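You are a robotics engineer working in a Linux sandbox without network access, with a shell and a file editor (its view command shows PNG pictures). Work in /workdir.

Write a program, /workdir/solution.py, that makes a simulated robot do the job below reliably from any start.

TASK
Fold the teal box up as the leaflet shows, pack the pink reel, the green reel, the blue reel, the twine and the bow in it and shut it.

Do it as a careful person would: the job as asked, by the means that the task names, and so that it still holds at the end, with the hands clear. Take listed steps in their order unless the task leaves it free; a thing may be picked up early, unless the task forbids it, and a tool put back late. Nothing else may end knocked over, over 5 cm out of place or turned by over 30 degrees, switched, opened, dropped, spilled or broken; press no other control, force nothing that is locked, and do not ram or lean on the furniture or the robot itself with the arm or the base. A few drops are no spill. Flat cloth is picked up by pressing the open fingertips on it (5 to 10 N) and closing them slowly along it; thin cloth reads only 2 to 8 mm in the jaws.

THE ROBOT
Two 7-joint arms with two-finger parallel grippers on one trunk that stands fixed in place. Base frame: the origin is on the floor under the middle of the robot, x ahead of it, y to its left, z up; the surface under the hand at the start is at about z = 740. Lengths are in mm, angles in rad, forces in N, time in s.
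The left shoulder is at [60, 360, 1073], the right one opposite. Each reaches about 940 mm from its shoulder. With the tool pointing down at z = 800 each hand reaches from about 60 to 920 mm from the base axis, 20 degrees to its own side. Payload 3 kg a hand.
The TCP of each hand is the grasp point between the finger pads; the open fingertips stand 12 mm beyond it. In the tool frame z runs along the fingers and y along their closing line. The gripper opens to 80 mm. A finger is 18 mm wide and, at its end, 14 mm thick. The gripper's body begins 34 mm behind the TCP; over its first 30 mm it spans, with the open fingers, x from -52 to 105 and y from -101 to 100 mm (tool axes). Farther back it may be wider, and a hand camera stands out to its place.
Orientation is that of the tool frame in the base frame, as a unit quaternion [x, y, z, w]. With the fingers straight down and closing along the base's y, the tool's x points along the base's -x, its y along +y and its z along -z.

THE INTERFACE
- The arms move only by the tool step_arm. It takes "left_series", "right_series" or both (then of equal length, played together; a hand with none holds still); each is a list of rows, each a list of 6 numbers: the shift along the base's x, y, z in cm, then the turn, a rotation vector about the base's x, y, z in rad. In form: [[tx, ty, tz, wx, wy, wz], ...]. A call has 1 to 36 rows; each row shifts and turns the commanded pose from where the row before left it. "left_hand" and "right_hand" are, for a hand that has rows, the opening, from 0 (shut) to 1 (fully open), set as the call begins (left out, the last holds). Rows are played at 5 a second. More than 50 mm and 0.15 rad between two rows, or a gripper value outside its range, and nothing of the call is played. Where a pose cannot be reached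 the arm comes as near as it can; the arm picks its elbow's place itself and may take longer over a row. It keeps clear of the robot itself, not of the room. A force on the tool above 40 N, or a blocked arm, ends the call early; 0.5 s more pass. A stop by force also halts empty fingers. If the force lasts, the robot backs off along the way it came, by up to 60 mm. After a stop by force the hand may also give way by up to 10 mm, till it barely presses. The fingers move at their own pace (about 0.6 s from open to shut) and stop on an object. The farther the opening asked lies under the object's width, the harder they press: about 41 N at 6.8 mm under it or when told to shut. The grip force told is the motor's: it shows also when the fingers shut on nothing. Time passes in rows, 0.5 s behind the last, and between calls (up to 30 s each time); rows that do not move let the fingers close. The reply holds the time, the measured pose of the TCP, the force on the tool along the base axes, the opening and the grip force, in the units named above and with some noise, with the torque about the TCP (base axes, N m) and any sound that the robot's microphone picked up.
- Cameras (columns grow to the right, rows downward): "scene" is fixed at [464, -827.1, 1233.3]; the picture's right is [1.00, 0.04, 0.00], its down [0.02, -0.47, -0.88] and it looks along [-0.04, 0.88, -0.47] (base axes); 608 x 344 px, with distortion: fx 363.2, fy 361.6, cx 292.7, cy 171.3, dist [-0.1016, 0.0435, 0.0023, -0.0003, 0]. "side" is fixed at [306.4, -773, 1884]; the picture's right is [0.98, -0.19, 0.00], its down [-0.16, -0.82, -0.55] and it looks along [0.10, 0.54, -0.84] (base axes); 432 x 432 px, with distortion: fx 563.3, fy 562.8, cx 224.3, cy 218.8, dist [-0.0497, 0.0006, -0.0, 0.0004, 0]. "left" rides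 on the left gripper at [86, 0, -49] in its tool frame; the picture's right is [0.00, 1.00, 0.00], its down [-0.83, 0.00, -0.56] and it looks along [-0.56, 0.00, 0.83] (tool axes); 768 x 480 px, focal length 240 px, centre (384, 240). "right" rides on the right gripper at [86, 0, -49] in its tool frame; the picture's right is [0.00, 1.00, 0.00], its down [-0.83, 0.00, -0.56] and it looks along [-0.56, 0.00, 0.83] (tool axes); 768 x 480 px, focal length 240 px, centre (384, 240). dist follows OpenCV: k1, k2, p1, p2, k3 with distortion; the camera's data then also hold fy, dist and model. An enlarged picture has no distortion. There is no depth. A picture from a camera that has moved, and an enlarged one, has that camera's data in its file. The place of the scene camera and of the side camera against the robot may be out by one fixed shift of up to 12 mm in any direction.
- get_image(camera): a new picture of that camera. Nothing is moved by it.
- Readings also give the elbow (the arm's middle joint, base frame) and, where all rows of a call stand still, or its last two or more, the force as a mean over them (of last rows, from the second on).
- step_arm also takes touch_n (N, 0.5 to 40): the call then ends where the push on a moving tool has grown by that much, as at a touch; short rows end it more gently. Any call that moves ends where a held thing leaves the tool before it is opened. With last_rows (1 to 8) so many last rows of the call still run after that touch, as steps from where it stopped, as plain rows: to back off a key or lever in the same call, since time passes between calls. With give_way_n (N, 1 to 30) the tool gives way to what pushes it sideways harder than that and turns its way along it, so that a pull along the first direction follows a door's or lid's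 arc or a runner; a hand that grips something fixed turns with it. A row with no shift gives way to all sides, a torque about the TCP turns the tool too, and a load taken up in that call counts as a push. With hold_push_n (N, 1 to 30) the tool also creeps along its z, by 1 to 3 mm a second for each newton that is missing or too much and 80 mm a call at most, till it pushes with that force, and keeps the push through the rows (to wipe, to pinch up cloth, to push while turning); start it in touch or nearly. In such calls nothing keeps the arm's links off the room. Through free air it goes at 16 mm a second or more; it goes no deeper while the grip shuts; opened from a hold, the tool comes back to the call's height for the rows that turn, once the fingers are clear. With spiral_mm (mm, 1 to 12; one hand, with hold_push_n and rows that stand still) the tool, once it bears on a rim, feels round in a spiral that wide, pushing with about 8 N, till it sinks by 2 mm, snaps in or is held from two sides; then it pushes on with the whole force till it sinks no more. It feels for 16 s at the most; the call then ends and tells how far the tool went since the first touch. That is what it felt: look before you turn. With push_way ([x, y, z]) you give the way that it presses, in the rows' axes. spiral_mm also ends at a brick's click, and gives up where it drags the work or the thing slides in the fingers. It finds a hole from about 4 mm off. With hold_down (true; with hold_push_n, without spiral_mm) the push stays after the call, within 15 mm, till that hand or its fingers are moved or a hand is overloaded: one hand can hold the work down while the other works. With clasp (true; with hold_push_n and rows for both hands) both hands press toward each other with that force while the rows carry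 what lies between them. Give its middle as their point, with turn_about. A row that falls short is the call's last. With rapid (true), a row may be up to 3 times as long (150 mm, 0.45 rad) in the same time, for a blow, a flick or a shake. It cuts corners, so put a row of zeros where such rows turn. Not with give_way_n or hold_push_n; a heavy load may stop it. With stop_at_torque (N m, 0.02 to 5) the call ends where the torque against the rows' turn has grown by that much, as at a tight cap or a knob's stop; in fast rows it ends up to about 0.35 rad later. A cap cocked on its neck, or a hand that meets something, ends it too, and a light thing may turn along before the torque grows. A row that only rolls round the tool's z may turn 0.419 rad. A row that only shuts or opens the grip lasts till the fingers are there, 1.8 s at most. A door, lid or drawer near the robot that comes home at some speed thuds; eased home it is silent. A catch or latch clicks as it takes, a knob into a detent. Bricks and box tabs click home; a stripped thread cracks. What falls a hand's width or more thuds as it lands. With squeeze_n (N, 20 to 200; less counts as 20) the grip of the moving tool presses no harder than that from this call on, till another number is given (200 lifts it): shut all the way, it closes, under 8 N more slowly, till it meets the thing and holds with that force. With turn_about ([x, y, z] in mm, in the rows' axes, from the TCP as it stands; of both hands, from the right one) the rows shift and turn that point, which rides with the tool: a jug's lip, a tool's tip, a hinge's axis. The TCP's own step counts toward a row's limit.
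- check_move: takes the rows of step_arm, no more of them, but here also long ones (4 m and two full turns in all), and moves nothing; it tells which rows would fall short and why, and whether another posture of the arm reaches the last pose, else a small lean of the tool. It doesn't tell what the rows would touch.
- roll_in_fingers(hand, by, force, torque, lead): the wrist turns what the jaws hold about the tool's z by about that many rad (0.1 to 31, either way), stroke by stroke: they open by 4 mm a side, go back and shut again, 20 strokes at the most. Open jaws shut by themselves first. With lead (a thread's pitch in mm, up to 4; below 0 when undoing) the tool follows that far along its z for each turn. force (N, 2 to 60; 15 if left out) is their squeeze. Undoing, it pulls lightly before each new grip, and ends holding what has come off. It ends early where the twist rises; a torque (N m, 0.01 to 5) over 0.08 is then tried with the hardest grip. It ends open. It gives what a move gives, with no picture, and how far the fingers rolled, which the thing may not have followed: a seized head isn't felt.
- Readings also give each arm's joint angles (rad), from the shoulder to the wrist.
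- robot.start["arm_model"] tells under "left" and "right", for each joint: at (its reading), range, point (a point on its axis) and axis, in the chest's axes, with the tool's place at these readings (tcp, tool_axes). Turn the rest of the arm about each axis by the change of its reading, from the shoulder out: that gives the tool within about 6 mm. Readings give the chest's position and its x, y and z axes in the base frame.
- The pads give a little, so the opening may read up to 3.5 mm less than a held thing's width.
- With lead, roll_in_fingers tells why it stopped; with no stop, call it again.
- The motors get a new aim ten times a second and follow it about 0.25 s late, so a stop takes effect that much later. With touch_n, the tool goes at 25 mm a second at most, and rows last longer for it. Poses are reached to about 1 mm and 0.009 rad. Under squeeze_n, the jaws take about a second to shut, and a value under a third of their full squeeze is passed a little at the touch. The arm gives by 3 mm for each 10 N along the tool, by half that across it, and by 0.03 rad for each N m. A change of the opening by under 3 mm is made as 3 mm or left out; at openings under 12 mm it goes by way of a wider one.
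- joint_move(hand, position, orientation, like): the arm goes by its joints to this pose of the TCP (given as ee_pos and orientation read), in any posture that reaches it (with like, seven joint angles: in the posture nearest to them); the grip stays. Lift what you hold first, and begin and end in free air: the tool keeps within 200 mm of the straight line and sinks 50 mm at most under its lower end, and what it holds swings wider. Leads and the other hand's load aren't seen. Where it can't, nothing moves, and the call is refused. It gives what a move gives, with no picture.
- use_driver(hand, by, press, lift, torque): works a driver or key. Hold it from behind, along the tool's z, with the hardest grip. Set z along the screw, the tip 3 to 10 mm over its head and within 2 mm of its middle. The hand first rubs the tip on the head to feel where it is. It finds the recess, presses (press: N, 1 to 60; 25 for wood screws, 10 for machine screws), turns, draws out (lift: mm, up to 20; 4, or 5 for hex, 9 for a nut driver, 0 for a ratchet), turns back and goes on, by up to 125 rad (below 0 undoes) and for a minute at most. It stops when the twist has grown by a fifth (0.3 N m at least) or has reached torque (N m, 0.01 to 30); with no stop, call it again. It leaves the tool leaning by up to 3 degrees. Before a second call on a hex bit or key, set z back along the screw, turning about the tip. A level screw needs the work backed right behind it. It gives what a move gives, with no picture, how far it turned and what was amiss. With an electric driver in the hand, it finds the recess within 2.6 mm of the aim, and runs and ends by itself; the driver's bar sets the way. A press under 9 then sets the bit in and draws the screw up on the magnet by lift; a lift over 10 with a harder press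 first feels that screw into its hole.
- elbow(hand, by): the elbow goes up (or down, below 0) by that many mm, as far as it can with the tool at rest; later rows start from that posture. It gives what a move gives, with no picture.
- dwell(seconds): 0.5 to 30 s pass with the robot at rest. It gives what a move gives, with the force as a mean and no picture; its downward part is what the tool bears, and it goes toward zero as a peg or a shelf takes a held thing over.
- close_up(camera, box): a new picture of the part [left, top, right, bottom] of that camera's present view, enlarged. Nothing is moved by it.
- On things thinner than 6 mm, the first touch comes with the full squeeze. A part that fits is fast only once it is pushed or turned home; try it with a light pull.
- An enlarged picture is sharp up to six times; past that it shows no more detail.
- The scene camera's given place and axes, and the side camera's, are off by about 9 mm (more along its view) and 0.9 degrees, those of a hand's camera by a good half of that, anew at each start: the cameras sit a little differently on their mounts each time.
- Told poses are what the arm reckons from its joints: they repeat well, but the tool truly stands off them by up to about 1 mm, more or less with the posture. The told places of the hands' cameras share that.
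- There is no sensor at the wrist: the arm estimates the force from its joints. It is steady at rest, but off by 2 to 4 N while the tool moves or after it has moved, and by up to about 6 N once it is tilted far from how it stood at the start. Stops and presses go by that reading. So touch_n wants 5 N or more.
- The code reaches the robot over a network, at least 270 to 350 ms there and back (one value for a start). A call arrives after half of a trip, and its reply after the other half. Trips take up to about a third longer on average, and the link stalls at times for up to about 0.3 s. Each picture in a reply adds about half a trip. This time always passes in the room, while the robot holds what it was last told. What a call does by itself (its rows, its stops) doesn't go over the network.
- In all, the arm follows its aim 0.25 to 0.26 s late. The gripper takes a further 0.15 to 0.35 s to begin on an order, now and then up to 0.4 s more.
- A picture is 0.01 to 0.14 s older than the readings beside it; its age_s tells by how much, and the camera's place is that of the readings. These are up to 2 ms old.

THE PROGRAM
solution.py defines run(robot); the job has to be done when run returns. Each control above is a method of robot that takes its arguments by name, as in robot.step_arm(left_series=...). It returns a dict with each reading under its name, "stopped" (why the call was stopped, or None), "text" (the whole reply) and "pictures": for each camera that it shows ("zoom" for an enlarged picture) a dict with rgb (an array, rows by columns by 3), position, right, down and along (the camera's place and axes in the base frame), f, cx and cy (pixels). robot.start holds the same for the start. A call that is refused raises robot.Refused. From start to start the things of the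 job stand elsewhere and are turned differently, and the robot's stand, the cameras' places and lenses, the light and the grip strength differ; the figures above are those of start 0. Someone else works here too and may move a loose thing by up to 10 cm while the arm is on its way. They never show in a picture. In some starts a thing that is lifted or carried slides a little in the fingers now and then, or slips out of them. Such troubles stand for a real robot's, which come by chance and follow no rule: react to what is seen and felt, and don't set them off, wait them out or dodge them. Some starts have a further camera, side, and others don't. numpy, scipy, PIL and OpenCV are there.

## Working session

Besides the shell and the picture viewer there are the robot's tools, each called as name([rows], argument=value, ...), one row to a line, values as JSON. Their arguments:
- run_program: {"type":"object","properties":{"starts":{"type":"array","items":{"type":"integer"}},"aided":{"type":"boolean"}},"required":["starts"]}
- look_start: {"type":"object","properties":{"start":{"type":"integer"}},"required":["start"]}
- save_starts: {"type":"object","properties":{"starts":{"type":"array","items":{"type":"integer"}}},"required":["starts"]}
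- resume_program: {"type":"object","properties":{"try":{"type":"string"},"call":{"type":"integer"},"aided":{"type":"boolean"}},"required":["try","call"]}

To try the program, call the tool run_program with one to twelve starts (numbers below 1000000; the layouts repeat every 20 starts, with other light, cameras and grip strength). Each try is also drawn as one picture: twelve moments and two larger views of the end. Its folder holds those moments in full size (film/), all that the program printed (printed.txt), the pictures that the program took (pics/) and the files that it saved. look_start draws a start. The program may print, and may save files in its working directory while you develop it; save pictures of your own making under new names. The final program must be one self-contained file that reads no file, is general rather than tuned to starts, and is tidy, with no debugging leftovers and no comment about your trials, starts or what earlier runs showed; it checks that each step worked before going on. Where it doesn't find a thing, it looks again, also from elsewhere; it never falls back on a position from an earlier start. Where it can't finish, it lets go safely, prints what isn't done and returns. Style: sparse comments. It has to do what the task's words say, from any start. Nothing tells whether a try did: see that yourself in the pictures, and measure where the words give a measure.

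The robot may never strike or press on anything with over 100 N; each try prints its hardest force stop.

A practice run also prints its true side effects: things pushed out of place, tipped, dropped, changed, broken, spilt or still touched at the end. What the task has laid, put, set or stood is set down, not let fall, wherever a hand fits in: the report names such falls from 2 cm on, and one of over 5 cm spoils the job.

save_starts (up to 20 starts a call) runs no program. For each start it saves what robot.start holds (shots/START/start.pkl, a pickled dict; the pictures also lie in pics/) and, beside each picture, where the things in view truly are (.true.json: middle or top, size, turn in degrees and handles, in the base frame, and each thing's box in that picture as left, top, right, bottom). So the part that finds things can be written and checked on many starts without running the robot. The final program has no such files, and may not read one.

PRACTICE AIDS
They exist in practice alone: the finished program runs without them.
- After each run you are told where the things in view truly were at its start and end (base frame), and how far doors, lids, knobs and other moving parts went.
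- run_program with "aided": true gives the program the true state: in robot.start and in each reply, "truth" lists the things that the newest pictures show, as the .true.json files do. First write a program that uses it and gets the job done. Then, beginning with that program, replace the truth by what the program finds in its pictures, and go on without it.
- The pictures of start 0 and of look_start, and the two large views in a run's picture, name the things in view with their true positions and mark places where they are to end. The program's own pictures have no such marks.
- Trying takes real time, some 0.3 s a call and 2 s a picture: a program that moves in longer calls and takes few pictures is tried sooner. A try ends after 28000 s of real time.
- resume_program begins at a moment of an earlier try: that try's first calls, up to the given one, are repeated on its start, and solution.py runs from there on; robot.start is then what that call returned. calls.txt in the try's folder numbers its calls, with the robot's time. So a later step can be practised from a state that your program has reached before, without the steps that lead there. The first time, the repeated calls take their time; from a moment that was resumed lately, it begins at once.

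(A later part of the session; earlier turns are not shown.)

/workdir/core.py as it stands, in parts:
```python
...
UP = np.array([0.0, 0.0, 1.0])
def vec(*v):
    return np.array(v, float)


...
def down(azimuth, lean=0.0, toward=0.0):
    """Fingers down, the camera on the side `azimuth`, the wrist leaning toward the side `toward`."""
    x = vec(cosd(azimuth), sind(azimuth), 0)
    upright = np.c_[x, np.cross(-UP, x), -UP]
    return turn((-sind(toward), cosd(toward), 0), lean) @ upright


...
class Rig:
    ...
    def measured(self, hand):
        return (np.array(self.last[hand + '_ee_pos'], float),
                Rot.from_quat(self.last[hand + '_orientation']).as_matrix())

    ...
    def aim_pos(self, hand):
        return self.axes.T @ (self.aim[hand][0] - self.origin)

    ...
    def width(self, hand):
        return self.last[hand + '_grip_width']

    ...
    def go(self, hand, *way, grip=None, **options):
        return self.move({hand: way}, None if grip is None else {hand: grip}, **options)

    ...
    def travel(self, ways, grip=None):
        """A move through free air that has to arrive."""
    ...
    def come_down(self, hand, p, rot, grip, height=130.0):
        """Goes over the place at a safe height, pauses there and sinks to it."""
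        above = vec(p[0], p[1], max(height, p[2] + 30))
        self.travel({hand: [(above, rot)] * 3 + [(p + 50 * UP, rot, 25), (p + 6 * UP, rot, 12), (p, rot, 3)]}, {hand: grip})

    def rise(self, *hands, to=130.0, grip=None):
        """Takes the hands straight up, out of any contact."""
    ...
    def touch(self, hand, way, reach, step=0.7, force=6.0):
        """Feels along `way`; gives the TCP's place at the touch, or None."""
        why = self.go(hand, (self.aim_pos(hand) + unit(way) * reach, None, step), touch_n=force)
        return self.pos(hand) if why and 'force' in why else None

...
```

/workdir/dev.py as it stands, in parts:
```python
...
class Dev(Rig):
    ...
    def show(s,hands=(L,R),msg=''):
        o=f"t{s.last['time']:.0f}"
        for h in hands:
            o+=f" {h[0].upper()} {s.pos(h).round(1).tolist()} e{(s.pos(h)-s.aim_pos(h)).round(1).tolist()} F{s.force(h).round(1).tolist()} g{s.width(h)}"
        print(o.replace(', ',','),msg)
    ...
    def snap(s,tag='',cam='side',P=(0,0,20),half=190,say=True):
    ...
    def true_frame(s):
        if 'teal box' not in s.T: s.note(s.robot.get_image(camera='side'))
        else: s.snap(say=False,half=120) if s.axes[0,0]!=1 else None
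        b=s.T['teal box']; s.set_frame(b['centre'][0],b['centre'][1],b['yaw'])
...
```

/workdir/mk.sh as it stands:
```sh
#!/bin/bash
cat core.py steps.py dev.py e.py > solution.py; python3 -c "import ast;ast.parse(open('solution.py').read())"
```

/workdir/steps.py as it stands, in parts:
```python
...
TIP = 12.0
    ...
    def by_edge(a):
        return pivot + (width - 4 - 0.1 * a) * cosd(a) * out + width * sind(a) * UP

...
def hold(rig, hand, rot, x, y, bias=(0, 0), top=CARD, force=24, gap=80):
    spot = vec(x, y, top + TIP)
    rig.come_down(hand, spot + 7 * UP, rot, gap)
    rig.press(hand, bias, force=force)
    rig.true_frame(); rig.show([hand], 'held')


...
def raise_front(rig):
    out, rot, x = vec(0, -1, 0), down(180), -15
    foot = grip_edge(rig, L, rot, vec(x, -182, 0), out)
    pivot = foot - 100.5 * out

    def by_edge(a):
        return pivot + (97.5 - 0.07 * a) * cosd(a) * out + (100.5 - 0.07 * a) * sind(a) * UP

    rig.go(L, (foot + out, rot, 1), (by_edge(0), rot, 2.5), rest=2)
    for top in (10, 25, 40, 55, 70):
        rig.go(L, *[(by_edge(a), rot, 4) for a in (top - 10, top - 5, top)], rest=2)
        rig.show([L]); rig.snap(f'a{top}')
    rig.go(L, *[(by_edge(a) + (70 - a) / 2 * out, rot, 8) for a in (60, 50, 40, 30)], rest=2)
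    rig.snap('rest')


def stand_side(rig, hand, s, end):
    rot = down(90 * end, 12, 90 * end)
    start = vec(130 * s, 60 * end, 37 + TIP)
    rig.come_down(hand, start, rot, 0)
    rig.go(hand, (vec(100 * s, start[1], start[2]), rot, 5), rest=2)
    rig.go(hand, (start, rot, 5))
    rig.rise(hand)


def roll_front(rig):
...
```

run_program(starts=[2], aided=true)

```text
start 2: the program ran to its end; ended at 193 s after 61 calls; force stops 0; side effects: rb box back is still touched; rb box lid is still touched; picture: runs/037_start2/film.png
truly, at the start (base frame, mm): teal box middle [528.0, -179.0, 741.0], turned 178.0 degrees; pink reel middle [709.0, 117.0, 757.0], turned 62.0 degrees; teal box inside top [528.0, -181.0, 743.0], turned 178.0 degrees; green reel middle [635.0, 66.0, 757.0], turned 62.0 degrees; blue reel middle [635.0, 157.0, 757.0], turned 62.0 degrees; twine middle [561.0, 106.0, 757.0], turned 62.0 degrees; bow middle [561.0, 196.0, 757.0], turned 62.0 degrees; teal box back wall middle [524.0, -284.0, 741.0], turned to -0.0 degrees (shut 90.0, open 0.0); teal box left back ear middle [634.0, -288.0, 741.0], turned to 0.0 degrees (shut 90.0, open 0.0); teal box left side middle [638.0, -183.0, 741.0], turned to 0.0 degrees (shut 90.0, open 0.0); yellow t-shirt middle [601.0, 409.0, 770.0], its own corners (two of the hem, then the upper outer ends) [[571.0, 397.0, 751.0], [596.0, 392.0, 741.0], [661.0, 324.0, 741.0], [578.0, 510.0, 742.0]], the middle of its top edge [647.0, 427.0, 742.0], 22% lying open; teal box lid middle [521.0, -384.0, 741.0], turned to 0.0 degrees (shut 90.0, open 0.0); gift wrap work board middle [617.0, 121.0, 744.0], turned 62.0 degrees; teal box left lid wing middle [621.0, -391.0, 741.0],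 turned to 0.0 degrees (shut 90.0, open 0.0); teal box right back ear middle [415.0, -279.0, 741.0], turned to 0.0 degrees (shut 90.0, open 0.0); teal box right side middle [418.0, -175.0, 741.0], turned to 0.0 degrees (shut 90.0, open 0.0)
truly, at the end (base frame, mm): teal box middle [527.0, -178.0, 741.0], turned 178.0 degrees; pink reel middle [709.0, 117.0, 757.0], turned 62.0 degrees; teal box inside top [527.0, -180.0, 743.0], turned 178.0 degrees; green reel middle [635.0, 66.0, 757.0], turned 62.0 degrees; blue reel middle [635.0, 157.0, 757.0], turned 62.0 degrees; twine middle [561.0, 106.0, 757.0], turned 62.0 degrees; bow middle [561.0, 196.0, 757.0], turned 62.0 degrees; teal box back wall middle [524.0, -283.0, 741.0], turned to -0.0 degrees (shut 90.0, open 0.0); teal box lid middle [520.0, -383.0, 741.0], turned to 0.0 degrees (shut 90.0, open 0.0); teal box left front ear middle [591.0, -104.0, 769.0], turned to 94.1 degrees (shut 90.0, open 0.0); teal box right back ear middle [419.0, -274.0, 762.0], turned to -35.3 degrees (shut 90.0, open 0.0); teal box right lid wing middle [420.0, -383.0, 742.0], turned to 0.0 degrees (shut 90.0, open 0.0); teal box left lid wing middle [620.0, -390.0, 742.0], turned to 0.0 degrees (shut 90.0, open 0.0); teal box left back ear middle [628.0, -282.0, 762.0], turned to -33.3 degrees (shut 90.0, open 0.0); teal box front wall middle [531.0, -73.0, 742.0], turned to -0.0 degrees (shut 90.0, open 0.0); teal box wall top middle [532.0, -46.0, 742.0], turned to 0.0 degrees (shut 90.0, open 0.0)
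truly, parts that move: teal box back wall turns from 90 (shut) to 0 (open) degrees: -0 at the start, -0 to -0 on the way, -0 at the end; teal box left back ear turns from 90 (shut) to 0 (open) degrees: 0 at the start, -48.4 to 0 on the way, -33.3 at the end; teal box left side turns from 90 (shut) to 0 (open) degrees: 0 at the start, 0 to 152.8 on the way, 80.8 at the end; teal box lid turns from 90 (shut) to 0 (open) degrees: 0 at the start, 0 to 0 on the way, 0 at the end; teal box left lid wing turns from 90 (shut) to 0 (open) degrees: 0 at the start, 0 to 0 on the way, 0 at the end; teal box right back ear turns from 90 (shut) to 0 (open) degrees: 0 at the start, -71 to 0 on the way, -35.3 at the end; teal box right side turns from 90 (shut) to 0 (open) degrees: 0 at the start, 0 to 159 on the way, 81.2 at the end; teal box inner wall turns from 90 (shut) to 0 (open) degrees: 0 at the start, 0 to 0 on the way, 0 at the end
t14 L [-30.4,-56.2,15.0] e[-4.2,2.2,-0.5] F[-0.5,-4.5,25.0] g79.9 held
t32 R [145.9,56.6,13.2] e[2.7,0.6,-0.0] F[7.3,0.4,2.2] g0.0 pushed [147.2  56.1  13.2]
t37 R [127.2,57.3,49.2] e[2.5,1.2,-0.0] F[7.9,4.9,3.3] g0.0 lifted
t48 R [62.4,55.6,28.8] e[1.3,-0.5,5.8] F[9.2,2.6,15.3] g0.0 
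   max BOX(-2,-0,1 yaw179 tilt0) rbe=-71 rfe=-71 rs=159
   rest BOX(-2,-0,1 yaw179 tilt0) rbe=-35 rfe=-35 rs=86
   free BOX(1,-2,2 yaw179 tilt0) rbe=-35 rfe=-35 rs=86
t76 L [31.1,-56.8,15.2] e[-0.6,1.9,-0.4] F[2.5,-4.0,22.0] g61.9 held
t95 R [-144.4,58.0,12.5] e[-3.0,1.2,0.9] F[-9.0,2.7,1.4] g0.0 pushed [-145.4   56.8   11.6]
t100 R [-125.9,58.9,49.4] e[-3.1,2.1,1.8] F[-8.2,3.4,2.6] g0.0 lifted
t112 R [-63.2,57.2,31.7] e[-4.0,0.4,10.4] F[-4.4,2.7,21.6] g0.0 the right forearm leant on something, up to 6 N
t112 R [-63.2,57.2,31.7] e[-4.0,0.4,10.4] F[-4.4,2.7,21.6] g0.0 
   max BOX(2,1,1 yaw178 tilt0) lbe=-48 lfe=-48 ls=153 rfe=-35 rs=86
   rest BOX(1,1,1 yaw178 tilt0) lbe=-33 lfe=-33 ls=85 rfe=-35 rs=86
   free BOX(2,-1,2 yaw178 tilt0) lbe=-33 lfe=-33 ls=85 rfe=-35 rs=86
t143 R [14.4,150.1,14.8] e[-2.3,-0.3,-0.3] F[0.6,-1.0,24.4] g79.9 held
t156 L [68.8,-41.6,42.5] e[0.2,-0.3,0.5] F[-0.8,-1.7,-0.9] g0.0 
   ear max BOX(0,0,1 yaw178 tilt0) lbe=-33 rbe=-35 rfe=171 rs=81
   ear BOX(0,0,1 yaw178 tilt0) lbe=-33 rbe=-35 rfe=94
t180 L [-68.5,-40.3,41.9] e[0.1,1.0,-0.1] F[3.4,-2.6,-0.7] g0.0 
   ear max BOX(0,0,2 yaw178 tilt0) lfe=170 ls=81 rbe=-35
   ear BOX(0,0,1 yaw178 tilt0) lbe=-33 lfe=94 rbe=-35
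```

```bash
cd /workdir && ls runs/037_start2/pics | grep png | tr '\n' ' '; ls runs/037_start2/film; grep -n "close_up" runs/037_start2/calls.txt | tr '\n' ';'
```

```text
000_left.png 000_right.png 000_scene.png 000_side.png 007_side.png 008_zoom.png 022_zoom.png 026_zoom.png 030_zoom.png 031_zoom.png 037_zoom.png 051_zoom.png 055_zoom.png 059_zoom.png 060_zoom.png 066_zoom.png 071_zoom.png 076_zoom.png 080_zoom.png 085_zoom.png 00_0s.png
01_14s.png
02_32s.png
03_44s.png
04_63s.png
05_76s.png
06_95s.png
07_107s.png
08_129s.png
09_148s.png
10_181s.png
11_193s.png
6:6 15.2 s close_up;15:15 48.8 s close_up;18:18 60.4 s close_up;21:21 65.6 s close_up;22:22 66.1 s close_up;26:26 76.6 s close_up;35:35 112.2 s close_up;38:38 123.9 s close_up;41:41 129.2 s close_up;42:42 129.7 s close_up;47:47 143.7 s close_up;50:50 156.1 s close_up;54:54 168.0 s close_up;57:57 180.9 s close_up;61:61 192.8 s close_up;
```

```bash
cd /workdir && python3 - <<'E'
from PIL import Image
a=[Image.open(f'runs/037_start2/{f}').convert('RGB') for f in ('pics/022_zoom.png','pics/051_zoom.png','film/07_107s.png')]
a=[i.resize((int(i.width*480/i.height),480)) for i in a]
m=Image.new('RGB',(sum(i.width for i in a),480)); x=0
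for i in a: m.paste(i,(x,0)); x+=i.width
m.save('pics/m.png')
E
```

```text
(no output)
```

View /workdir/pics/m.png

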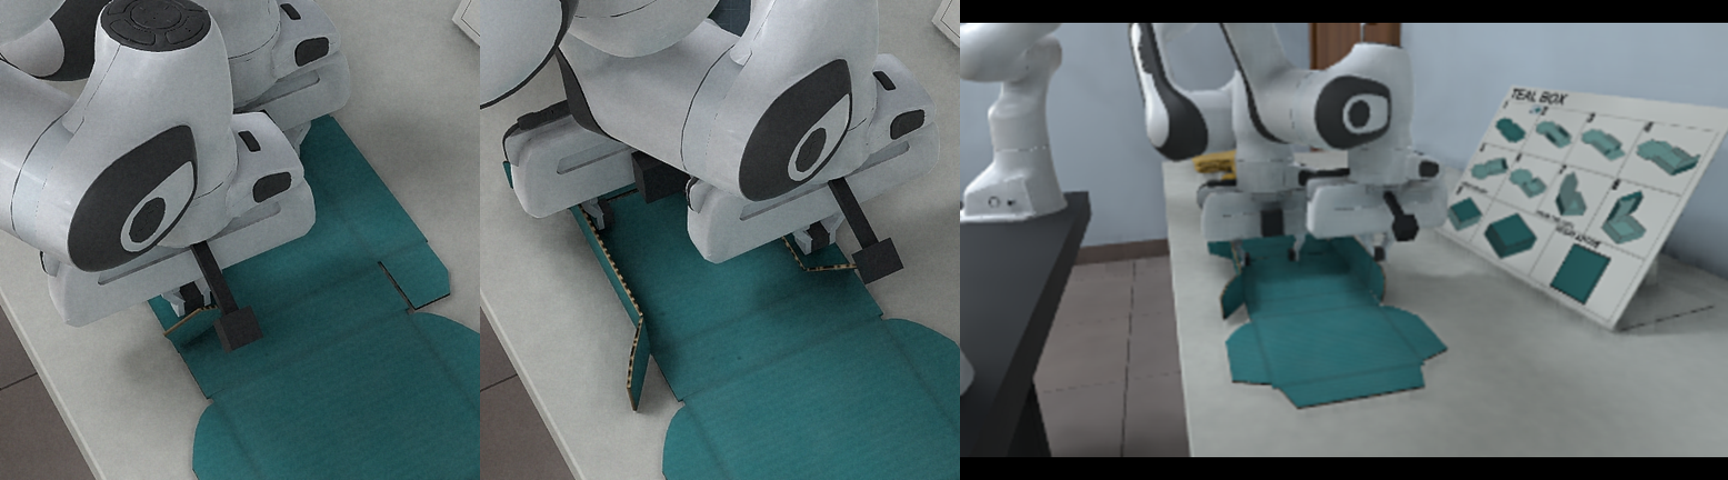

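```bash
cd /workdir
python3 - <<'E'
s=open('steps.py').read()
a=s.index("    for top in (10, 25, 40, 55, 70):"); b=s.index("def stand_side")
s=s[:a]+'''    rig.go(L, *[(by_edge(a), rot, 4) for a in range(5, 61, 5)], rest=2)
    rig.show([L]); rig.snap('lifted')
    rig.go(L, *[(by_edge(a) + (60 - a) / 2 * out, rot, 8) for a in (50, 40, 30, 20)], rest=2)
    rig.snap('rest')
    rig.rise(L)


'''+s[b:]
open('steps.py','w').write(s)
E
cat > e.py <<'E'
def main(g):
    g.true_frame()
    g.rise(R); g.true_frame()
    hold(g,R,down(0),30,80,(0,-1),force=20)
    g.travel({L:[(vec(-15,-200,130),down(180))]})
    raise_front(g)
    g.travel({L:[(vec(130,-60,130),down(-90,12,-90))]})
    stand_side(g,L,1,-1); g.snap('nudged')
    stand_side(g,L,-1,-1); g.snap('nudged')
    roll_front(g)
E
./mk.sh
```

```text
(no output)
```

resume_program(try="037_start2", call=61, aided=true)

```text
start 2: the program ran to its end; ended at 305 s after 48 calls; force stops 0; side effects: rb box is still touched; rb box inner is still touched; rb box back is still touched; rb box lid is still touched; picture: runs/038_start2/film.png
truly, at the start (base frame, mm): teal box middle [528.0, -179.0, 741.0], turned 178.0 degrees; pink reel middle [709.0, 117.0, 757.0], turned 62.0 degrees; teal box inside top [528.0, -181.0, 743.0], turned 178.0 degrees; green reel middle [635.0, 66.0, 757.0], turned 62.0 degrees; blue reel middle [635.0, 157.0, 757.0], turned 62.0 degrees; twine middle [561.0, 106.0, 757.0], turned 62.0 degrees; bow middle [561.0, 196.0, 757.0], turned 62.0 degrees; teal box back wall middle [524.0, -284.0, 741.0], turned to -0.0 degrees (shut 90.0, open 0.0); teal box left back ear middle [634.0, -288.0, 741.0], turned to 0.0 degrees (shut 90.0, open 0.0); teal box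 left side middle [638.0, -183.0, 741.0], turned to 0.0 degrees (shut 90.0, open 0.0); yellow t-shirt middle [601.0, 409.0, 770.0], its own corners (two of the hem, then the upper outer ends) [[571.0, 397.0, 751.0], [596.0, 392.0, 741.0], [661.0, 324.0, 741.0], [578.0, 510.0, 742.0]], the middle of its top edge [647.0, 427.0, 742.0], 22% lying open; teal box lid middle [521.0, -384.0, 741.0], turned to 0.0 degrees (shut 90.0, open 0.0); gift wrap work board middle [617.0, 121.0, 744.0], turned 62.0 degrees; teal box left lid wing middle [621.0, -391.0, 741.0], turned to 0.0 degrees (shut 90.0, open 0.0); teal box right back ear middle [415.0, -279.0, 741.0], turned to 0.0 degrees (shut 90.0, open 0.0); teal box right side middle [418.0, -175.0, 741.0], turned to 0.0 degrees (shut 90.0, open 0.0)
truly, at the end (base frame, mm): teal box middle [527.0, -178.0, 741.0], turned 178.0 degrees; pink reel middle [709.0, 117.0, 757.0], turned 62.0 degrees; teal box inside top [527.0, -180.0, 743.0], turned 178.0 degrees; green reel middle [635.0, 66.0, 757.0], turned 62.0 degrees; blue reel middle [635.0, 157.0, 757.0], turned 62.0 degrees; twine middle [561.0, 106.0, 757.0], turned 62.0 degrees; bow middle [561.0, 196.0, 757.0], turned 62.0 degrees; teal box wall top middle [530.0, -101.0, 789.0], turned to 86.5 degrees (shut 90.0, open 0.0); teal box inner wall middle [529.0, -126.0, 782.0], turned to 20.0 degrees (shut 90.0, open 0.0); teal box front wall middle [530.0, -97.0, 765.0], turned to 90.8 degrees (shut 90.0, open 0.0); teal box back wall middle [523.0, -283.0, 741.0], turned to -0.0 degrees (shut 90.0, open 0.0); teal box left front ear middle [587.0, -105.0, 765.0], turned to 96.3 degrees (shut 90.0, open 0.0); teal box right back ear middle [421.0, -274.0, 765.0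], turned to -35.3 degrees (shut 90.0, open 0.0); teal box right front ear middle [472.0, -101.0, 765.0], turned to 96.7 degrees (shut 90.0, open 0.0); teal box right side middle [440.0, -175.0, 765.0], turned to 89.8 degrees (shut 90.0, open 0.0); teal box left side middle [614.0, -181.0, 765.0], turned to 89.7 degrees (shut 90.0, open 0.0)
truly, parts that move: teal box back wall turns from 90 (shut) to 0 (open) degrees: -0 at the start, -0 to -0 on the way, -0 at the end; teal box left back ear turns from 90 (shut) to 0 (open) degrees: 0 at the start, -48.4 to 0 on the way, -33.3 at the end; teal box left side turns from 90 (shut) to 0 (open) degrees: 0 at the start, 0 to 152.8 on the way, 89.7 at the end; teal box lid turns from 90 (shut) to 0 (open) degrees: 0 at the start, 0 to 0 on the way, 0 at the end; teal box left lid wing turns from 90 (shut) to 0 (open) degrees: 0 at the start, 0 to 0 on the way, 0 at the end; teal box right back ear turns from 90 (shut) to 0 (open) degrees: 0 at the start, -71 to 0 on the way, -35.3 at the end; teal box right side turns from 90 (shut) to 0 (open) degrees: 0 at the start, 0 to 159 on the way, 89.8 at the end; teal box inner wall turns from 90 (shut) to 0 (open) degrees: 0 at the start, 0 to 20.3 on the way, 20 at the end
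t196 R [17.0,150.2,120.9] e[2.7,0.3,-9.1] F[-0.2,0.1,0.2] g79.9 OFF 
t207 R [29.2,79.5,14.9] e[-2.0,0.5,-0.3] F[2.3,3.4,20.3] g79.9 held
t237 L [-15.8,-139.9,97.9] e[-0.7,-0.4,1.5] F[-1.7,-3.7,1.5] g0.0 
   lifted BOX(0,0,1 yaw178 tilt0) fw=48 iw=13 lfe=94 rbe=-35 rfe=94 rs=82 wt=14
   rest BOX(0,0,1 yaw178 tilt0) fw=22 lbe=-33 rbe=-35 rs=82
   nudged BOX(0,0,1 yaw178 tilt0) lbe=-33 lfe=94 ls=81 rbe=-35 rfe=94 rs=86
   nudged BOX(0,0,1 yaw178 tilt0) lbe=-33 lfe=94 ls=86 rbe=-35 rfe=94 rs=86
t287 L [-15.1,-121.7,109.4] e[-0.1,-0.7,0.4] F[-0.3,-3.3,-1.1] g49.3 R [29.2,79.3,14.9] e[-2.1,0.3,-0.3] F[-0.8,1.1,19.2] g79.9 
   [-83.  97.] BOX(0,0,1 yaw178 tilt0) fw=84 iw=5 lfe=94 rbe=-35 rfe=94 rs=86 wt=6
t290 L [-15.2,-106.8,105.9] e[-0.2,-0.5,2.1] F[-0.0,-2.7,0.9] g49.3 R [29.2,79.3,14.9] e[-2.1,0.3,-0.3] F[-0.8,1.3,19.4] g79.9 
   [-68.  92.] BOX(0,0,1 yaw178 tilt0) fw=91 iw=8 lfe=94 rbe=-35 rfe=94 rs=86 wt=10
t292 L [-15.1,-94.8,98.2] e[-0.1,0.3,3.4] F[0.6,-0.7,3.4] g49.3 R [29.2,79.3,14.9] e[-2.1,0.3,-0.3] F[-0.8,1.3,19.2] g79.9 
   [-57.  83.] BOX(0,0,1 yaw178 tilt0) fw=91 iw=13 lfe=94 rbe=-35 rfe=94 rs=86 wt=23
t295 L [-14.9,-87.7,86.9] e[0.1,1.2,3.6] F[2.2,-0.3,5.2] g49.6 R [29.2,79.3,14.9] e[-2.1,0.3,-0.3] F[-1.0,1.1,19.1] g79.9 
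   [-51.  71.] BOX(0,0,1 yaw178 tilt0) fw=91 iw=13 lfe=94 rbe=-35 rfe=94 rs=86 wt=41
t298 L [-15.3,-81.7,74.2] e[-0.3,-1.7,1.2] F[2.9,-5.3,2.4] g49.0 R [29.2,79.3,14.9] e[-2.1,0.3,-0.3] F[-0.9,1.4,19.1] g79.9 
   [-42  61] BOX(0,0,1 yaw178 tilt0) fw=91 iw=12 lfe=95 ls=86 rbe=-35 rfe=96 rs=86 wt=61
t300 L [-15.8,-77.8,67.4] e[-0.8,-1.8,1.4] F[2.7,-4.2,3.7] g49.0 R [29.2,79.3,14.9] e[-2.1,0.3,-0.3] F[-0.9,1.2,19.3] g79.9 
   [-38  54] BOX(0,0,1 yaw178 tilt0) fw=91 iw=13 lfe=96 ls=86 rbe=-35 rfe=97 rs=86 wt=71
t302 L [-15.6,-74.3,61.8] e[-0.6,-1.3,3.8] F[1.8,-4.7,6.0] g49.0 R [29.2,79.3,14.9] e[-2.1,0.3,-0.3] F[-1.0,1.3,19.1] g79.9 
   [-35  46] BOX(0,0,1 yaw178 tilt0) fw=91 iw=14 lfe=97 ls=88 rbe=-35 rfe=98 rs=88 wt=79
t305 L [-16.1,-70.7,53.5] e[-1.1,0.3,3.5] F[-0.7,-3.1,7.1] g49.3 R [29.3,79.3,14.9] e[-2.0,0.3,-0.3] F[-0.9,1.3,19.1] g79.9 
   [-33  38] BOX(0,0,1 yaw178 tilt0) fw=91 iw=20 lfe=96 ls=90 rbe=-35 rfe=97 rs=90 wt=86
```

```bash
cd /workdir
cat > e.py <<'E'
def main(g):
    g.true_frame()
    g.aim[L]=(g.measured(L)[0]-vec(0,0,3.5),g.measured(L)[1])
    rot,x=down(180),-15
    for gap,z in ((42,32),(36,24),(33,18),(26,17),(19,16),(13,15),(0,15)):
        y=-84+max(gap,10)/2
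        why=g.go(L,(vec(x,y,z+TIP),rot,4),grip=gap,rest=3,squeeze_n=30)
        g.show(); g.snap(f'gap{gap}',cam='side',P=(0,-80,20),half=130)
    g.go(L,(g.aim_pos(L),rot),grip=30,rest=3); g.snap('open',P=(0,-80,20),half=130)
    g.rise(L); g.rise(R); g.travel({L:[(vec(0,-250,200),rot)],R:[(vec(100,250,250),None)]}); g.snap('free',half=150)
E
./mk.sh; tail -3 runs/038_start2/calls.txt
```

```text
107 302.7 s close_up
108 304.7 s step_arm
109 305.1 s close_up
```

resume_program(try="038_start2", call=109, aided=true)

```text
start 2: the program ran to its end; ended at 333 s after 21 calls; force stops 0; side effects: none; picture: runs/039_start2/film.png
truly, at the start (base frame, mm): teal box middle [528.0, -179.0, 741.0], turned 178.0 degrees; pink reel middle [709.0, 117.0, 757.0], turned 62.0 degrees; teal box inside top [528.0, -181.0, 743.0], turned 178.0 degrees; green reel middle [635.0, 66.0, 757.0], turned 62.0 degrees; blue reel middle [635.0, 157.0, 757.0], turned 62.0 degrees; twine middle [561.0, 106.0, 757.0], turned 62.0 degrees; bow middle [561.0, 196.0, 757.0], turned 62.0 degrees; teal box back wall middle [524.0, -284.0, 741.0], turned to -0.0 degrees (shut 90.0, open 0.0); teal box left back ear middle [634.0, -288.0, 741.0], turned to 0.0 degrees (shut 90.0, open 0.0); teal box left side middle [638.0, -183.0, 741.0], turned to 0.0 degrees (shut 90.0, open 0.0); yellow t-shirt middle [601.0, 409.0, 770.0], its own corners (two of the hem, then the upper outer ends) [[571.0, 397.0, 751.0], [596.0, 392.0, 741.0], [661.0, 324.0, 741.0], [578.0, 510.0, 742.0]], the middle of its top edge [647.0, 427.0, 742.0], 22% lying open; teal box lid middle [521.0, -384.0, 741.0], turned to 0.0 degrees (shut 90.0, open 0.0); gift wrap work board middle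 [617.0, 121.0, 744.0], turned 62.0 degrees; teal box left lid wing middle [621.0, -391.0, 741.0], turned to 0.0 degrees (shut 90.0, open 0.0); teal box right back ear middle [415.0, -279.0, 741.0], turned to 0.0 degrees (shut 90.0, open 0.0); teal box right side middle [418.0, -175.0, 741.0], turned to 0.0 degrees (shut 90.0, open 0.0)
truly, at the end (base frame, mm): teal box middle [526.0, -177.0, 742.0], turned 178.0 degrees; pink reel middle [709.0, 117.0, 757.0], turned 62.0 degrees; teal box inside top [526.0, -179.0, 743.0], turned 178.0 degrees; green reel middle [635.0, 66.0, 757.0], turned 62.0 degrees; blue reel middle [635.0, 157.0, 757.0], turned 62.0 degrees; twine middle [561.0, 106.0, 757.0], turned 62.0 degrees; bow middle [561.0, 196.0, 757.0], turned 62.0 degrees; teal box wall top middle [530.0, -68.0, 782.0], turned to 57.5 degrees (shut 90.0, open 0.0); teal box inner wall middle [529.0, -89.0, 797.0], turned to 40.1 degrees (shut 90.0, open 0.0); gift wrap work board middle [617.0, 121.0, 744.0], turned 62.0 degrees; teal box front wall middle [529.0, -81.0, 760.0], turned to 52.4 degrees (shut 90.0, open 0.0); teal box left front ear middle [588.0, -100.0, 767.0], turned to 88.8 degrees (shut 90.0, open 0.0); teal box right front ear middle [470.0, -97.0, 767.0], turned to 88.9 degrees (shut 90.0, open 0.0); teal box right lid wing middle [419.0, -382.0, 742.0], turned to 0.0 degrees (shut 90.0, open 0.0); teal box right back ear middle [420.0, -274.0, 764.0], turned to -35.3 degrees (shut 90.0, open 0.0); teal box lid middle [520.0, -382.0, 741.0], turned to 0.0 degrees (shut 90.0, open 0.0)
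truly, parts that move: teal box back wall turns from 90 (shut) to 0 (open) degrees: -0 at the start, -0 to -0 on the way, -0 at the end; teal box left back ear turns from 90 (shut) to 0 (open) degrees: 0 at the start, -33.3 to 0 on the way, -33.3 at the end; teal box left side turns from 90 (shut) to 0 (open) degrees: 0 at the start, 0 to 91 on the way, 85.7 at the end; teal box lid turns from 90 (shut) to 0 (open) degrees: 0 at the start, 0 to 0 on the way, 0 at the end; teal box left lid wing turns from 90 (shut) to 0 (open) degrees: 0 at the start, 0 to 0 on the way, 0 at the end; teal box right back ear turns from 90 (shut) to 0 (open) degrees: 0 at the start, -35.3 to 0 on the way, -35.3 at the end; teal box right side turns from 90 (shut) to 0 (open) degrees: 0 at the start, 0 to 92 on the way, 86.4 at the end; teal box left front ear turns from 90 (shut) to 0 (open) degrees: 94.1 at the start, 88.8 to 97.3 on the way, 88.8 at the end
t307 L [-14.5,-62.9,46.5] e[0.5,0.1,2.5] F[1.4,-0.8,2.6] g42.2 R [29.2,79.2,14.9] e[0.0,0.0,0.0] F[-0.7,1.3,19.2] g79.9 
   gap42 BOX(0,0,1 yaw178 tilt0) fw=91 iw=18 lbe=-33 lfe=94 ls=90 rbe=-35 rfe=94 rs=90 wt=96
t310 L [-14.9,-65.2,39.3] e[0.1,0.8,3.3] F[0.9,-0.4,6.3] g36.4 R [29.2,79.2,14.9] e[0.0,0.0,0.0] F[-0.9,1.1,19.0] g79.9 
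   gap36 BOX(0,0,1 yaw178 tilt0) fw=91 iw=30 lbe=-33 lfe=93 ls=90 rbe=-35 rfe=93 rs=90 wt=98
t313 L [-14.3,-66.5,33.2] e[0.7,1.0,3.2] F[0.7,0.8,5.1] g32.3 R [29.2,79.2,14.9] e[0.0,0.0,0.0] F[-0.7,1.3,19.2] g79.9 
   gap33 BOX(0,0,1 yaw178 tilt0) fw=91 iw=41 lbe=-33 lfe=92 ls=90 rbe=-35 rfe=92 rs=90 wt=98
t315 L [-13.8,-69.5,31.5] e[1.2,1.5,2.5] F[-1.0,3.9,3.1] g26.5 R [29.2,79.2,14.9] e[0.0,0.0,0.0] F[-0.7,0.8,19.1] g79.9 
   gap26 BOX(0,0,1 yaw178 tilt0) fw=90 iw=51 lbe=-33 lfe=91 ls=90 rbe=-35 rfe=91 rs=90 wt=98
t317 L [-13.3,-73.5,30.0] e[1.7,1.0,2.0] F[1.7,1.6,2.9] g21.4 R [29.3,78.9,14.9] e[0.1,-0.3,0.0] F[2.3,1.2,20.7] g79.6 
   gap19 BOX(0,0,1 yaw178 tilt0) fw=89 iw=62 lbe=-33 lfe=90 ls=90 rbe=-35 rfe=90 rs=90 wt=97
t319 L [-13.5,-74.2,30.1] e[1.5,3.3,3.1] F[1.7,4.5,3.2] g19.7 R [29.2,78.8,14.9] e[0.0,-0.4,0.0] F[1.6,0.5,20.0] g79.6 
   gap13 BOX(0,0,1 yaw178 tilt0) fw=89 iw=69 lbe=-33 lfe=90 ls=89 rbe=-35 rfe=90 rs=89 wt=92
t322 L [-13.3,-74.7,30.2] e[1.7,4.3,3.2] F[1.7,7.2,2.4] g19.4 R [29.0,78.7,14.8] e[-0.2,-0.5,-0.1] F[1.5,-0.2,19.7] g79.6 
   gap0 BOX(0,-1,1 yaw178 tilt0) fw=89 iw=72 lbe=-33 lfe=90 ls=89 rbe=-35 rfe=90 rs=89 wt=90
t324 L [-13.2,-74.8,30.9] e[1.8,4.2,3.9] F[1.0,3.4,1.1] g29.9 OFF 
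   open BOX(0,-1,1 yaw178 tilt0) fw=88 iw=68 lbe=-33 lfe=89 ls=89 rbe=-35 rfe=89 rs=89 wt=86
t330 R [32.1,79.4,121.6] e[3.0,0.2,-8.4] F[0.1,0.5,0.2] g79.9 OFF 
   free BOX(1,-1,2 yaw178 tilt0) fw=52 iw=40 lfe=89 ls=86 rbe=-35 rfe=89 wt=58
```

```bash
cd /workdir && cat > e.py <<'E'
def main(g):
    g.true_frame()
    g.aim[L]=(g.measured(L)[0]-vec(0,0,3.5),g.measured(L)[1])
    rot,x=down(180),-15
    for gap,z in ((42,32),(36,24),(33,18),(26,14),(21,9)):
        y=-84+max(gap,10)/2
        why=g.go(L,(vec(x,y,z+TIP),rot,4),grip=gap,rest=1)
    g.show([L]); g.snap('low',P=(0,-80,20),half=130)
    p=vec(x,-76,21)
    g.go(L,(p,rot,4),grip=0,rest=5)
    g.show([L]); g.snap('shut',P=(0,-80,20),half=130)
    for k in range(3):
        g.go(L,(p,down(180,6,90)),(p,down(180,4,-90)),(p,down(180,4,-90)),rest=2)
        g.show([L]); g.snap('rock',P=(0,-80,20),half=130)
        if g.width(L)<12: break
    g.go(L,(p,rot),grip=30,rest=3); g.snap('open',P=(0,-80,20),half=130)
    g.rise(L); g.rise(R); g.travel({L:[(vec(0,-250,200),rot)],R:[(vec(100,250,250),None)]}); g.snap('free',half=150)
E
./mk.sh
```

```text
(no output)
```

resume_program(try="038_start2", call=109, aided=true)

```text
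start 2: the program ran to its end; ended at 334 s after 19 calls; force stops 0; side effects: none; picture: runs/040_start2/film.png
truly, at the start (base frame, mm): teal box middle [528.0, -179.0, 741.0], turned 178.0 degrees; pink reel middle [709.0, 117.0, 757.0], turned 62.0 degrees; teal box inside top [528.0, -181.0, 743.0], turned 178.0 degrees; green reel middle [635.0, 66.0, 757.0], turned 62.0 degrees; blue reel middle [635.0, 157.0, 757.0], turned 62.0 degrees; twine middle [561.0, 106.0, 757.0], turned 62.0 degrees; bow middle [561.0, 196.0, 757.0], turned 62.0 degrees; teal box back wall middle [524.0, -284.0, 741.0], turned to -0.0 degrees (shut 90.0, open 0.0); teal box left back ear middle [634.0, -288.0, 741.0], turned to 0.0 degrees (shut 90.0, open 0.0); teal box left side middle [638.0, -183.0, 741.0], turned to 0.0 degrees (shut 90.0, open 0.0); yellow t-shirt middle [601.0, 409.0, 770.0], its own corners (two of the hem, then the upper outer ends) [[571.0, 397.0, 751.0], [596.0, 392.0, 741.0], [661.0, 324.0, 741.0], [578.0, 510.0, 742.0]], the middle of its top edge [647.0, 427.0, 742.0], 22% lying open; teal box lid middle [521.0, -384.0, 741.0], turned to 0.0 degrees (shut 90.0, open 0.0); gift wrap work board middle [617.0, 121.0, 744.0], turned 62.0 degrees; teal box left lid wing middle [621.0, -391.0, 741.0], turned to 0.0 degrees (shut 90.0, open 0.0); teal box right back ear middle [415.0, -279.0, 741.0], turned to 0.0 degrees (shut 90.0, open 0.0); teal box right side middle [418.0, -175.0, 741.0], turned to 0.0 degrees (shut 90.0, open 0.0)
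truly, at the end (base frame, mm): teal box middle [527.0, -178.0, 741.0], turned 178.0 degrees; pink reel middle [709.0, 117.0, 757.0], turned 62.0 degrees; teal box inside top [526.0, -180.0, 743.0], turned 178.0 degrees; green reel middle [635.0, 66.0, 757.0], turned 62.0 degrees; blue reel middle [635.0, 157.0, 757.0], turned 62.0 degrees; twine middle [561.0, 106.0, 757.0], turned 62.0 degrees; bow middle [561.0, 196.0, 757.0], turned 62.0 degrees; gift wrap work board middle [617.0, 121.0, 744.0], turned 62.0 degrees; teal box wall top middle [530.0, -100.0, 790.0], turned to 69.9 degrees (shut 90.0, open 0.0); teal box front wall middle [530.0, -97.0, 765.0], turned to 89.7 degrees (shut 90.0, open 0.0); teal box inner wall middle [529.0, -104.0, 768.0], turned to 107.7 degrees (shut 90.0, open 0.0); teal box left front ear middle [587.0, -102.0, 766.0], turned to 89.6 degrees (shut 90.0, open 0.0); teal box right lid wing middle [419.0, -383.0, 742.0], turned to 0.0 degrees (shut 90.0, open 0.0); teal box right back ear middle [420.0, -274.0, 765.0], turned to -35.3 degrees (shut 90.0, open 0.0); teal box lid middle [519.0, -383.0, 741.0], turned to 0.0 degrees (shut 90.0, open 0.0); teal box lid flap middle [515.0, -479.0, 742.0], turned to 0.0 degrees (shut 90.0, open 0.0)
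truly, parts that move: teal box back wall turns from 90 (shut) to 0 (open) degrees: -0 at the start, -0 to -0 on the way, -0 at the end; teal box left back ear turns from 90 (shut) to 0 (open) degrees: 0 at the start, -33.3 to 0 on the way, -33.3 at the end; teal box left side turns from 90 (shut) to 0 (open) degrees: 0 at the start, 0 to 90.5 on the way, 88.5 at the end; teal box lid turns from 90 (shut) to 0 (open) degrees: 0 at the start, 0 to 0 on the way, 0 at the end; teal box left lid wing turns from 90 (shut) to 0 (open) degrees: 0 at the start, 0 to 0 on the way, 0 at the end; teal box right back ear turns from 90 (shut) to 0 (open) degrees: 0 at the start, -35.3 to 0 on the way, -35.3 at the end; teal box right side turns from 90 (shut) to 0 (open) degrees: 0 at the start, 0 to 90.5 on the way, 88.5 at the end; teal box wall top turns from 90 (shut) to 0 (open) degrees: 86.2 at the start, 69.8 to 98.4 on the way, 69.9 at the end
t312 L [-14.6,-69.4,29.5] e[0.4,1.6,3.5] F[-0.9,1.1,0.6] g26.2 stopped in row 3 (left hand): the held thing left the tool; the commanded pose is now the measured one
t314 L [-14.9,-71.4,29.0] e[0.1,2.1,8.0] F[5.5,1.5,16.4] g22.4 
   low BOX(0,0,1 yaw178 tilt0) fw=90 iw=59 lbe=-33 lfe=90 ls=90 rbe=-35 rfe=90 rs=90 wt=97
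t317 L [-15.2,-73.1,29.3] e[-0.2,2.9,8.3] F[2.2,3.9,12.2] g19.7 
   shut BOX(0,0,1 yaw178 tilt0) fw=89 iw=72 lbe=-33 lfe=90 ls=89 rbe=-35 rfe=90 rs=89 wt=89
t320 L [-15.3,-76.8,29.0] e[-0.3,-0.8,8.0] F[5.9,-6.5,16.5] g12.2 
   rock BOX(0,0,1 yaw178 tilt0) fw=89 iw=101 lbe=-33 lfe=90 ls=88 rbe=-35 rfe=90 rs=88 wt=72
t323 L [-15.6,-77.6,27.7] e[-0.6,-1.6,6.7] F[4.5,-6.2,14.2] g9.5 
   rock BOX(-0,1,1 yaw178 tilt0) fw=90 iw=109 lbe=-33 lfe=90 ls=88 rbe=-35 rfe=90 rs=88 wt=72
   open BOX(0,0,1 yaw178 tilt0) fw=90 iw=108 lbe=-33 lfe=90 ls=88 rbe=-35 rfe=90 rs=88 wt=70
   free BOX(0,0,1 yaw178 tilt0) fw=90 iw=108 lfe=90 rbe=-35 rfe=90 wt=70
```

```bash
cd /workdir
tail -1 runs/040_start2/calls.txt; cat > e.py <<'E'
def main(g):
    g.true_frame()
    rot=down(180)
    g.come_down(L,vec(0,-78,72),rot,0)
    print(g.touch(L,-UP,15,step=0.5,force=5)); g.snap('touch',P=(0,-80,20),half=130)
    for d in (4,4,4,4):
        g.go(L,(g.aim_pos(L)-d*UP,rot,2),rest=2); g.show([L]); g.snap('press',P=(0,-80,20),half=130)
    g.rise(L); g.travel({L:[(vec(0,-250,200),rot)]}); g.snap('free',half=150)
    g.travel({R:[(vec(0,40,110),down(90))]}); g.snap('cam',cam=R)
E
./mk.sh
```

```text
128 333.5 s close_up
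```

resume_program(try="040_start2", call=128, aided=true)

```text
start 2: the program ran to its end; ended at 362 s after 17 calls; force stops 0; side effects: none; picture: runs/041_start2/film.png
truly, at the start (base frame, mm): teal box middle [528.0, -179.0, 741.0], turned 178.0 degrees; pink reel middle [709.0, 117.0, 757.0], turned 62.0 degrees; teal box inside top [528.0, -181.0, 743.0], turned 178.0 degrees; green reel middle [635.0, 66.0, 757.0], turned 62.0 degrees; blue reel middle [635.0, 157.0, 757.0], turned 62.0 degrees; twine middle [561.0, 106.0, 757.0], turned 62.0 degrees; bow middle [561.0, 196.0, 757.0], turned 62.0 degrees; teal box back wall middle [524.0, -284.0, 741.0], turned to -0.0 degrees (shut 90.0, open 0.0); teal box left back ear middle [634.0, -288.0, 741.0], turned to 0.0 degrees (shut 90.0, open 0.0); teal box left side middle [638.0, -183.0, 741.0], turned to 0.0 degrees (shut 90.0, open 0.0); yellow t-shirt middle [601.0, 409.0, 770.0], its own corners (two of the hem, then the upper outer ends) [[571.0, 397.0, 751.0], [596.0, 392.0, 741.0], [661.0, 324.0, 741.0], [578.0, 510.0, 742.0]], the middle of its top edge [647.0, 427.0, 742.0], 22% lying open; teal box lid middle [521.0, -384.0, 741.0], turned to 0.0 degrees (shut 90.0, open 0.0); gift wrap work board middle [617.0, 121.0, 744.0], turned 62.0 degrees; teal box left lid wing middle [621.0, -391.0, 741.0], turned to 0.0 degrees (shut 90.0, open 0.0); teal box right back ear middle [415.0, -279.0, 741.0], turned to 0.0 degrees (shut 90.0, open 0.0); teal box right side middle [418.0, -175.0, 741.0], turned to 0.0 degrees (shut 90.0, open 0.0)
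truly, at the end (base frame, mm): teal box middle [527.0, -178.0, 742.0], turned 178.0 degrees; pink reel middle [709.0, 117.0, 757.0], turned 62.0 degrees; teal box inside top [527.0, -180.0, 743.0], turned 178.0 degrees; green reel middle [635.0, 66.0, 757.0], turned 62.0 degrees; blue reel middle [635.0, 157.0, 757.0], turned 62.0 degrees; twine middle [561.0, 106.0, 757.0], turned 62.0 degrees; bow middle [561.0, 196.0, 757.0], turned 62.0 degrees; teal box back wall middle [523.0, -284.0, 742.0], turned to -0.0 degrees (shut 90.0, open 0.0); teal box left side middle [614.0, -182.0, 765.0], turned to 88.4 degrees (shut 90.0, open 0.0); teal box right side middle [439.0, -175.0, 765.0], turned to 88.4 degrees (shut 90.0, open 0.0); teal box wall top middle [530.0, -100.0, 790.0], turned to 70.4 degrees (shut 90.0, open 0.0); teal box inner wall middle [529.0, -104.0, 768.0], turned to 106.4 degrees (shut 90.0, open 0.0); teal box left back ear middle [624.0, -282.0, 765.0], turned to -33.3 degrees (shut 90.0, open 0.0); teal box right back ear middle [420.0, -274.0, 764.0], turned to -35.3 degrees (shut 90.0, open 0.0); teal box front wall middle [530.0, -97.0, 765.0], turned to 89.6 degrees (shut 90.0, open 0.0); teal box left front ear middle [587.0, -102.0, 766.0], turned to 89.6 degrees (shut 90.0, open 0.0)
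truly, parts that move: teal box back wall turns from 90 (shut) to 0 (open) degrees: -0 at the start, -0 to -0 on the way, -0 at the end; teal box left back ear turns from 90 (shut) to 0 (open) degrees: 0 at the start, -33.3 to 0 on the way, -33.3 at the end; teal box left side turns from 90 (shut) to 0 (open) degrees: 0 at the start, 0 to 90.5 on the way, 88.4 at the end; teal box lid turns from 90 (shut) to 0 (open) degrees: 0 at the start, 0 to 0 on the way, 0 at the end; teal box left lid wing turns from 90 (shut) to 0 (open) degrees: 0 at the start, 0 to 0 on the way, 0 at the end; teal box right back ear turns from 90 (shut) to 0 (open) degrees: 0 at the start, -35.3 to 0 on the way, -35.3 at the end; teal box right side turns from 90 (shut) to 0 (open) degrees: 0 at the start, 0 to 90.5 on the way, 88.4 at the end; teal box wall top turns from 90 (shut) to 0 (open) degrees: 86.2 at the start, 69.6 to 98.4 on the way, 70.4 at the end
[ -0.87215628 -78.17806178  64.3       ]
   touch BOX(0,0,1 yaw178 tilt0) fw=90 iw=107 lbe=-33 lfe=90 ls=88 rbe=-35 rfe=90 rs=88 wt=70
t346 L [-1.0,-78.1,63.9] e[-0.1,0.1,3.6] F[1.1,-2.3,9.7] g0.0 
   press BOX(0,0,1 yaw178 tilt0) fw=90 iw=107 lbe=-33 lfe=90 ls=88 rbe=-35 rfe=90 rs=88 wt=70
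t348 L [-1.3,-77.7,63.8] e[-0.4,0.5,7.5] F[1.1,-4.0,17.6] g0.0 
   press BOX(-0,1,1 yaw178 tilt0) fw=90 iw=107 lbe=-33 lfe=90 ls=88 rbe=-35 rfe=90 rs=88 wt=70
t350 L [-1.3,-76.8,63.4] e[-0.4,1.4,11.1] F[2.9,-5.2,23.7] g0.0 
   press BOX(-0,1,1 yaw178 tilt0) fw=90 iw=107 lbe=-33 lfe=90 ls=88 rbe=-35 rfe=90 rs=88 wt=70
t352 L [-1.3,-76.6,63.3] e[-0.5,1.6,15.0] F[5.5,-6.6,31.7] g0.0 
   press BOX(-0,1,1 yaw178 tilt0) fw=90 iw=107 lbe=-33 lfe=90 ls=88 rbe=-35 rfe=90 rs=88 wt=70
   free BOX(0,0,2 yaw178 tilt0) fw=90 iw=106 lfe=90 rbe=-35 rfe=90 wt=70
   cam BOX(0,0,2 yaw178 tilt0) fw=90 iw=106 lbe=-33 lfe=90 ls=88 rbe=-35 rs=88 wt=70
```

```bash
cd /workdir && ls runs/041_start2/pics | grep png | tail -2; python3 -c "
from PIL import Image
import glob
f=sorted(glob.glob('runs/041_start2/pics/*right.png'))[-1]
i=Image.open(f); i.crop((150,0,620,260)).resize((1410,780),Image.LANCZOS).save('pics/m.png')"
```

```text
182_zoom.png
185_right.png
```

View /workdir/pics/m.png

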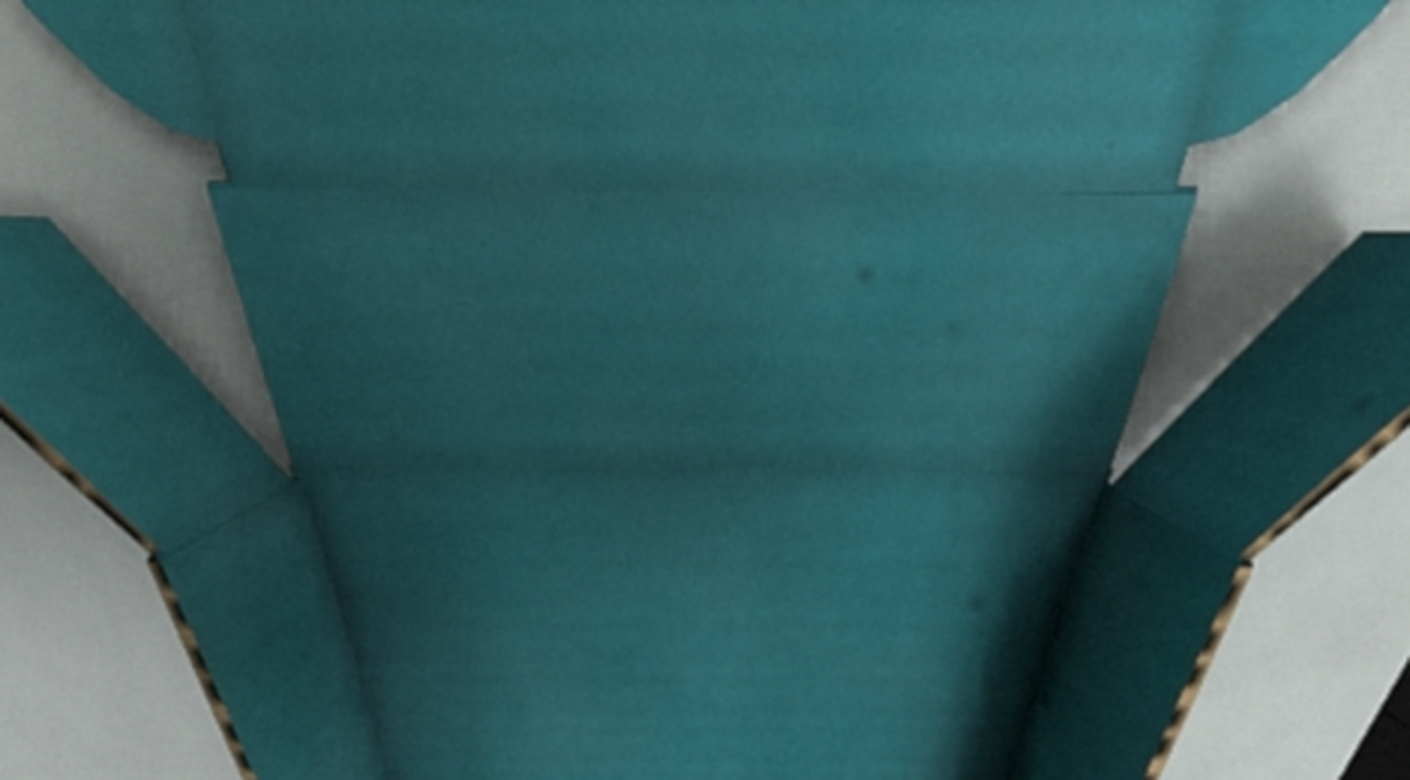

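```bash
cd /workdir && python3 -c "
from PIL import Image
i=Image.open('runs/041_start2/pics/185_right.png'); i.crop((200,280,570,480)).resize((1110,600),Image.LANCZOS).save('pics/m.png')"
```

```text
(no output)
```

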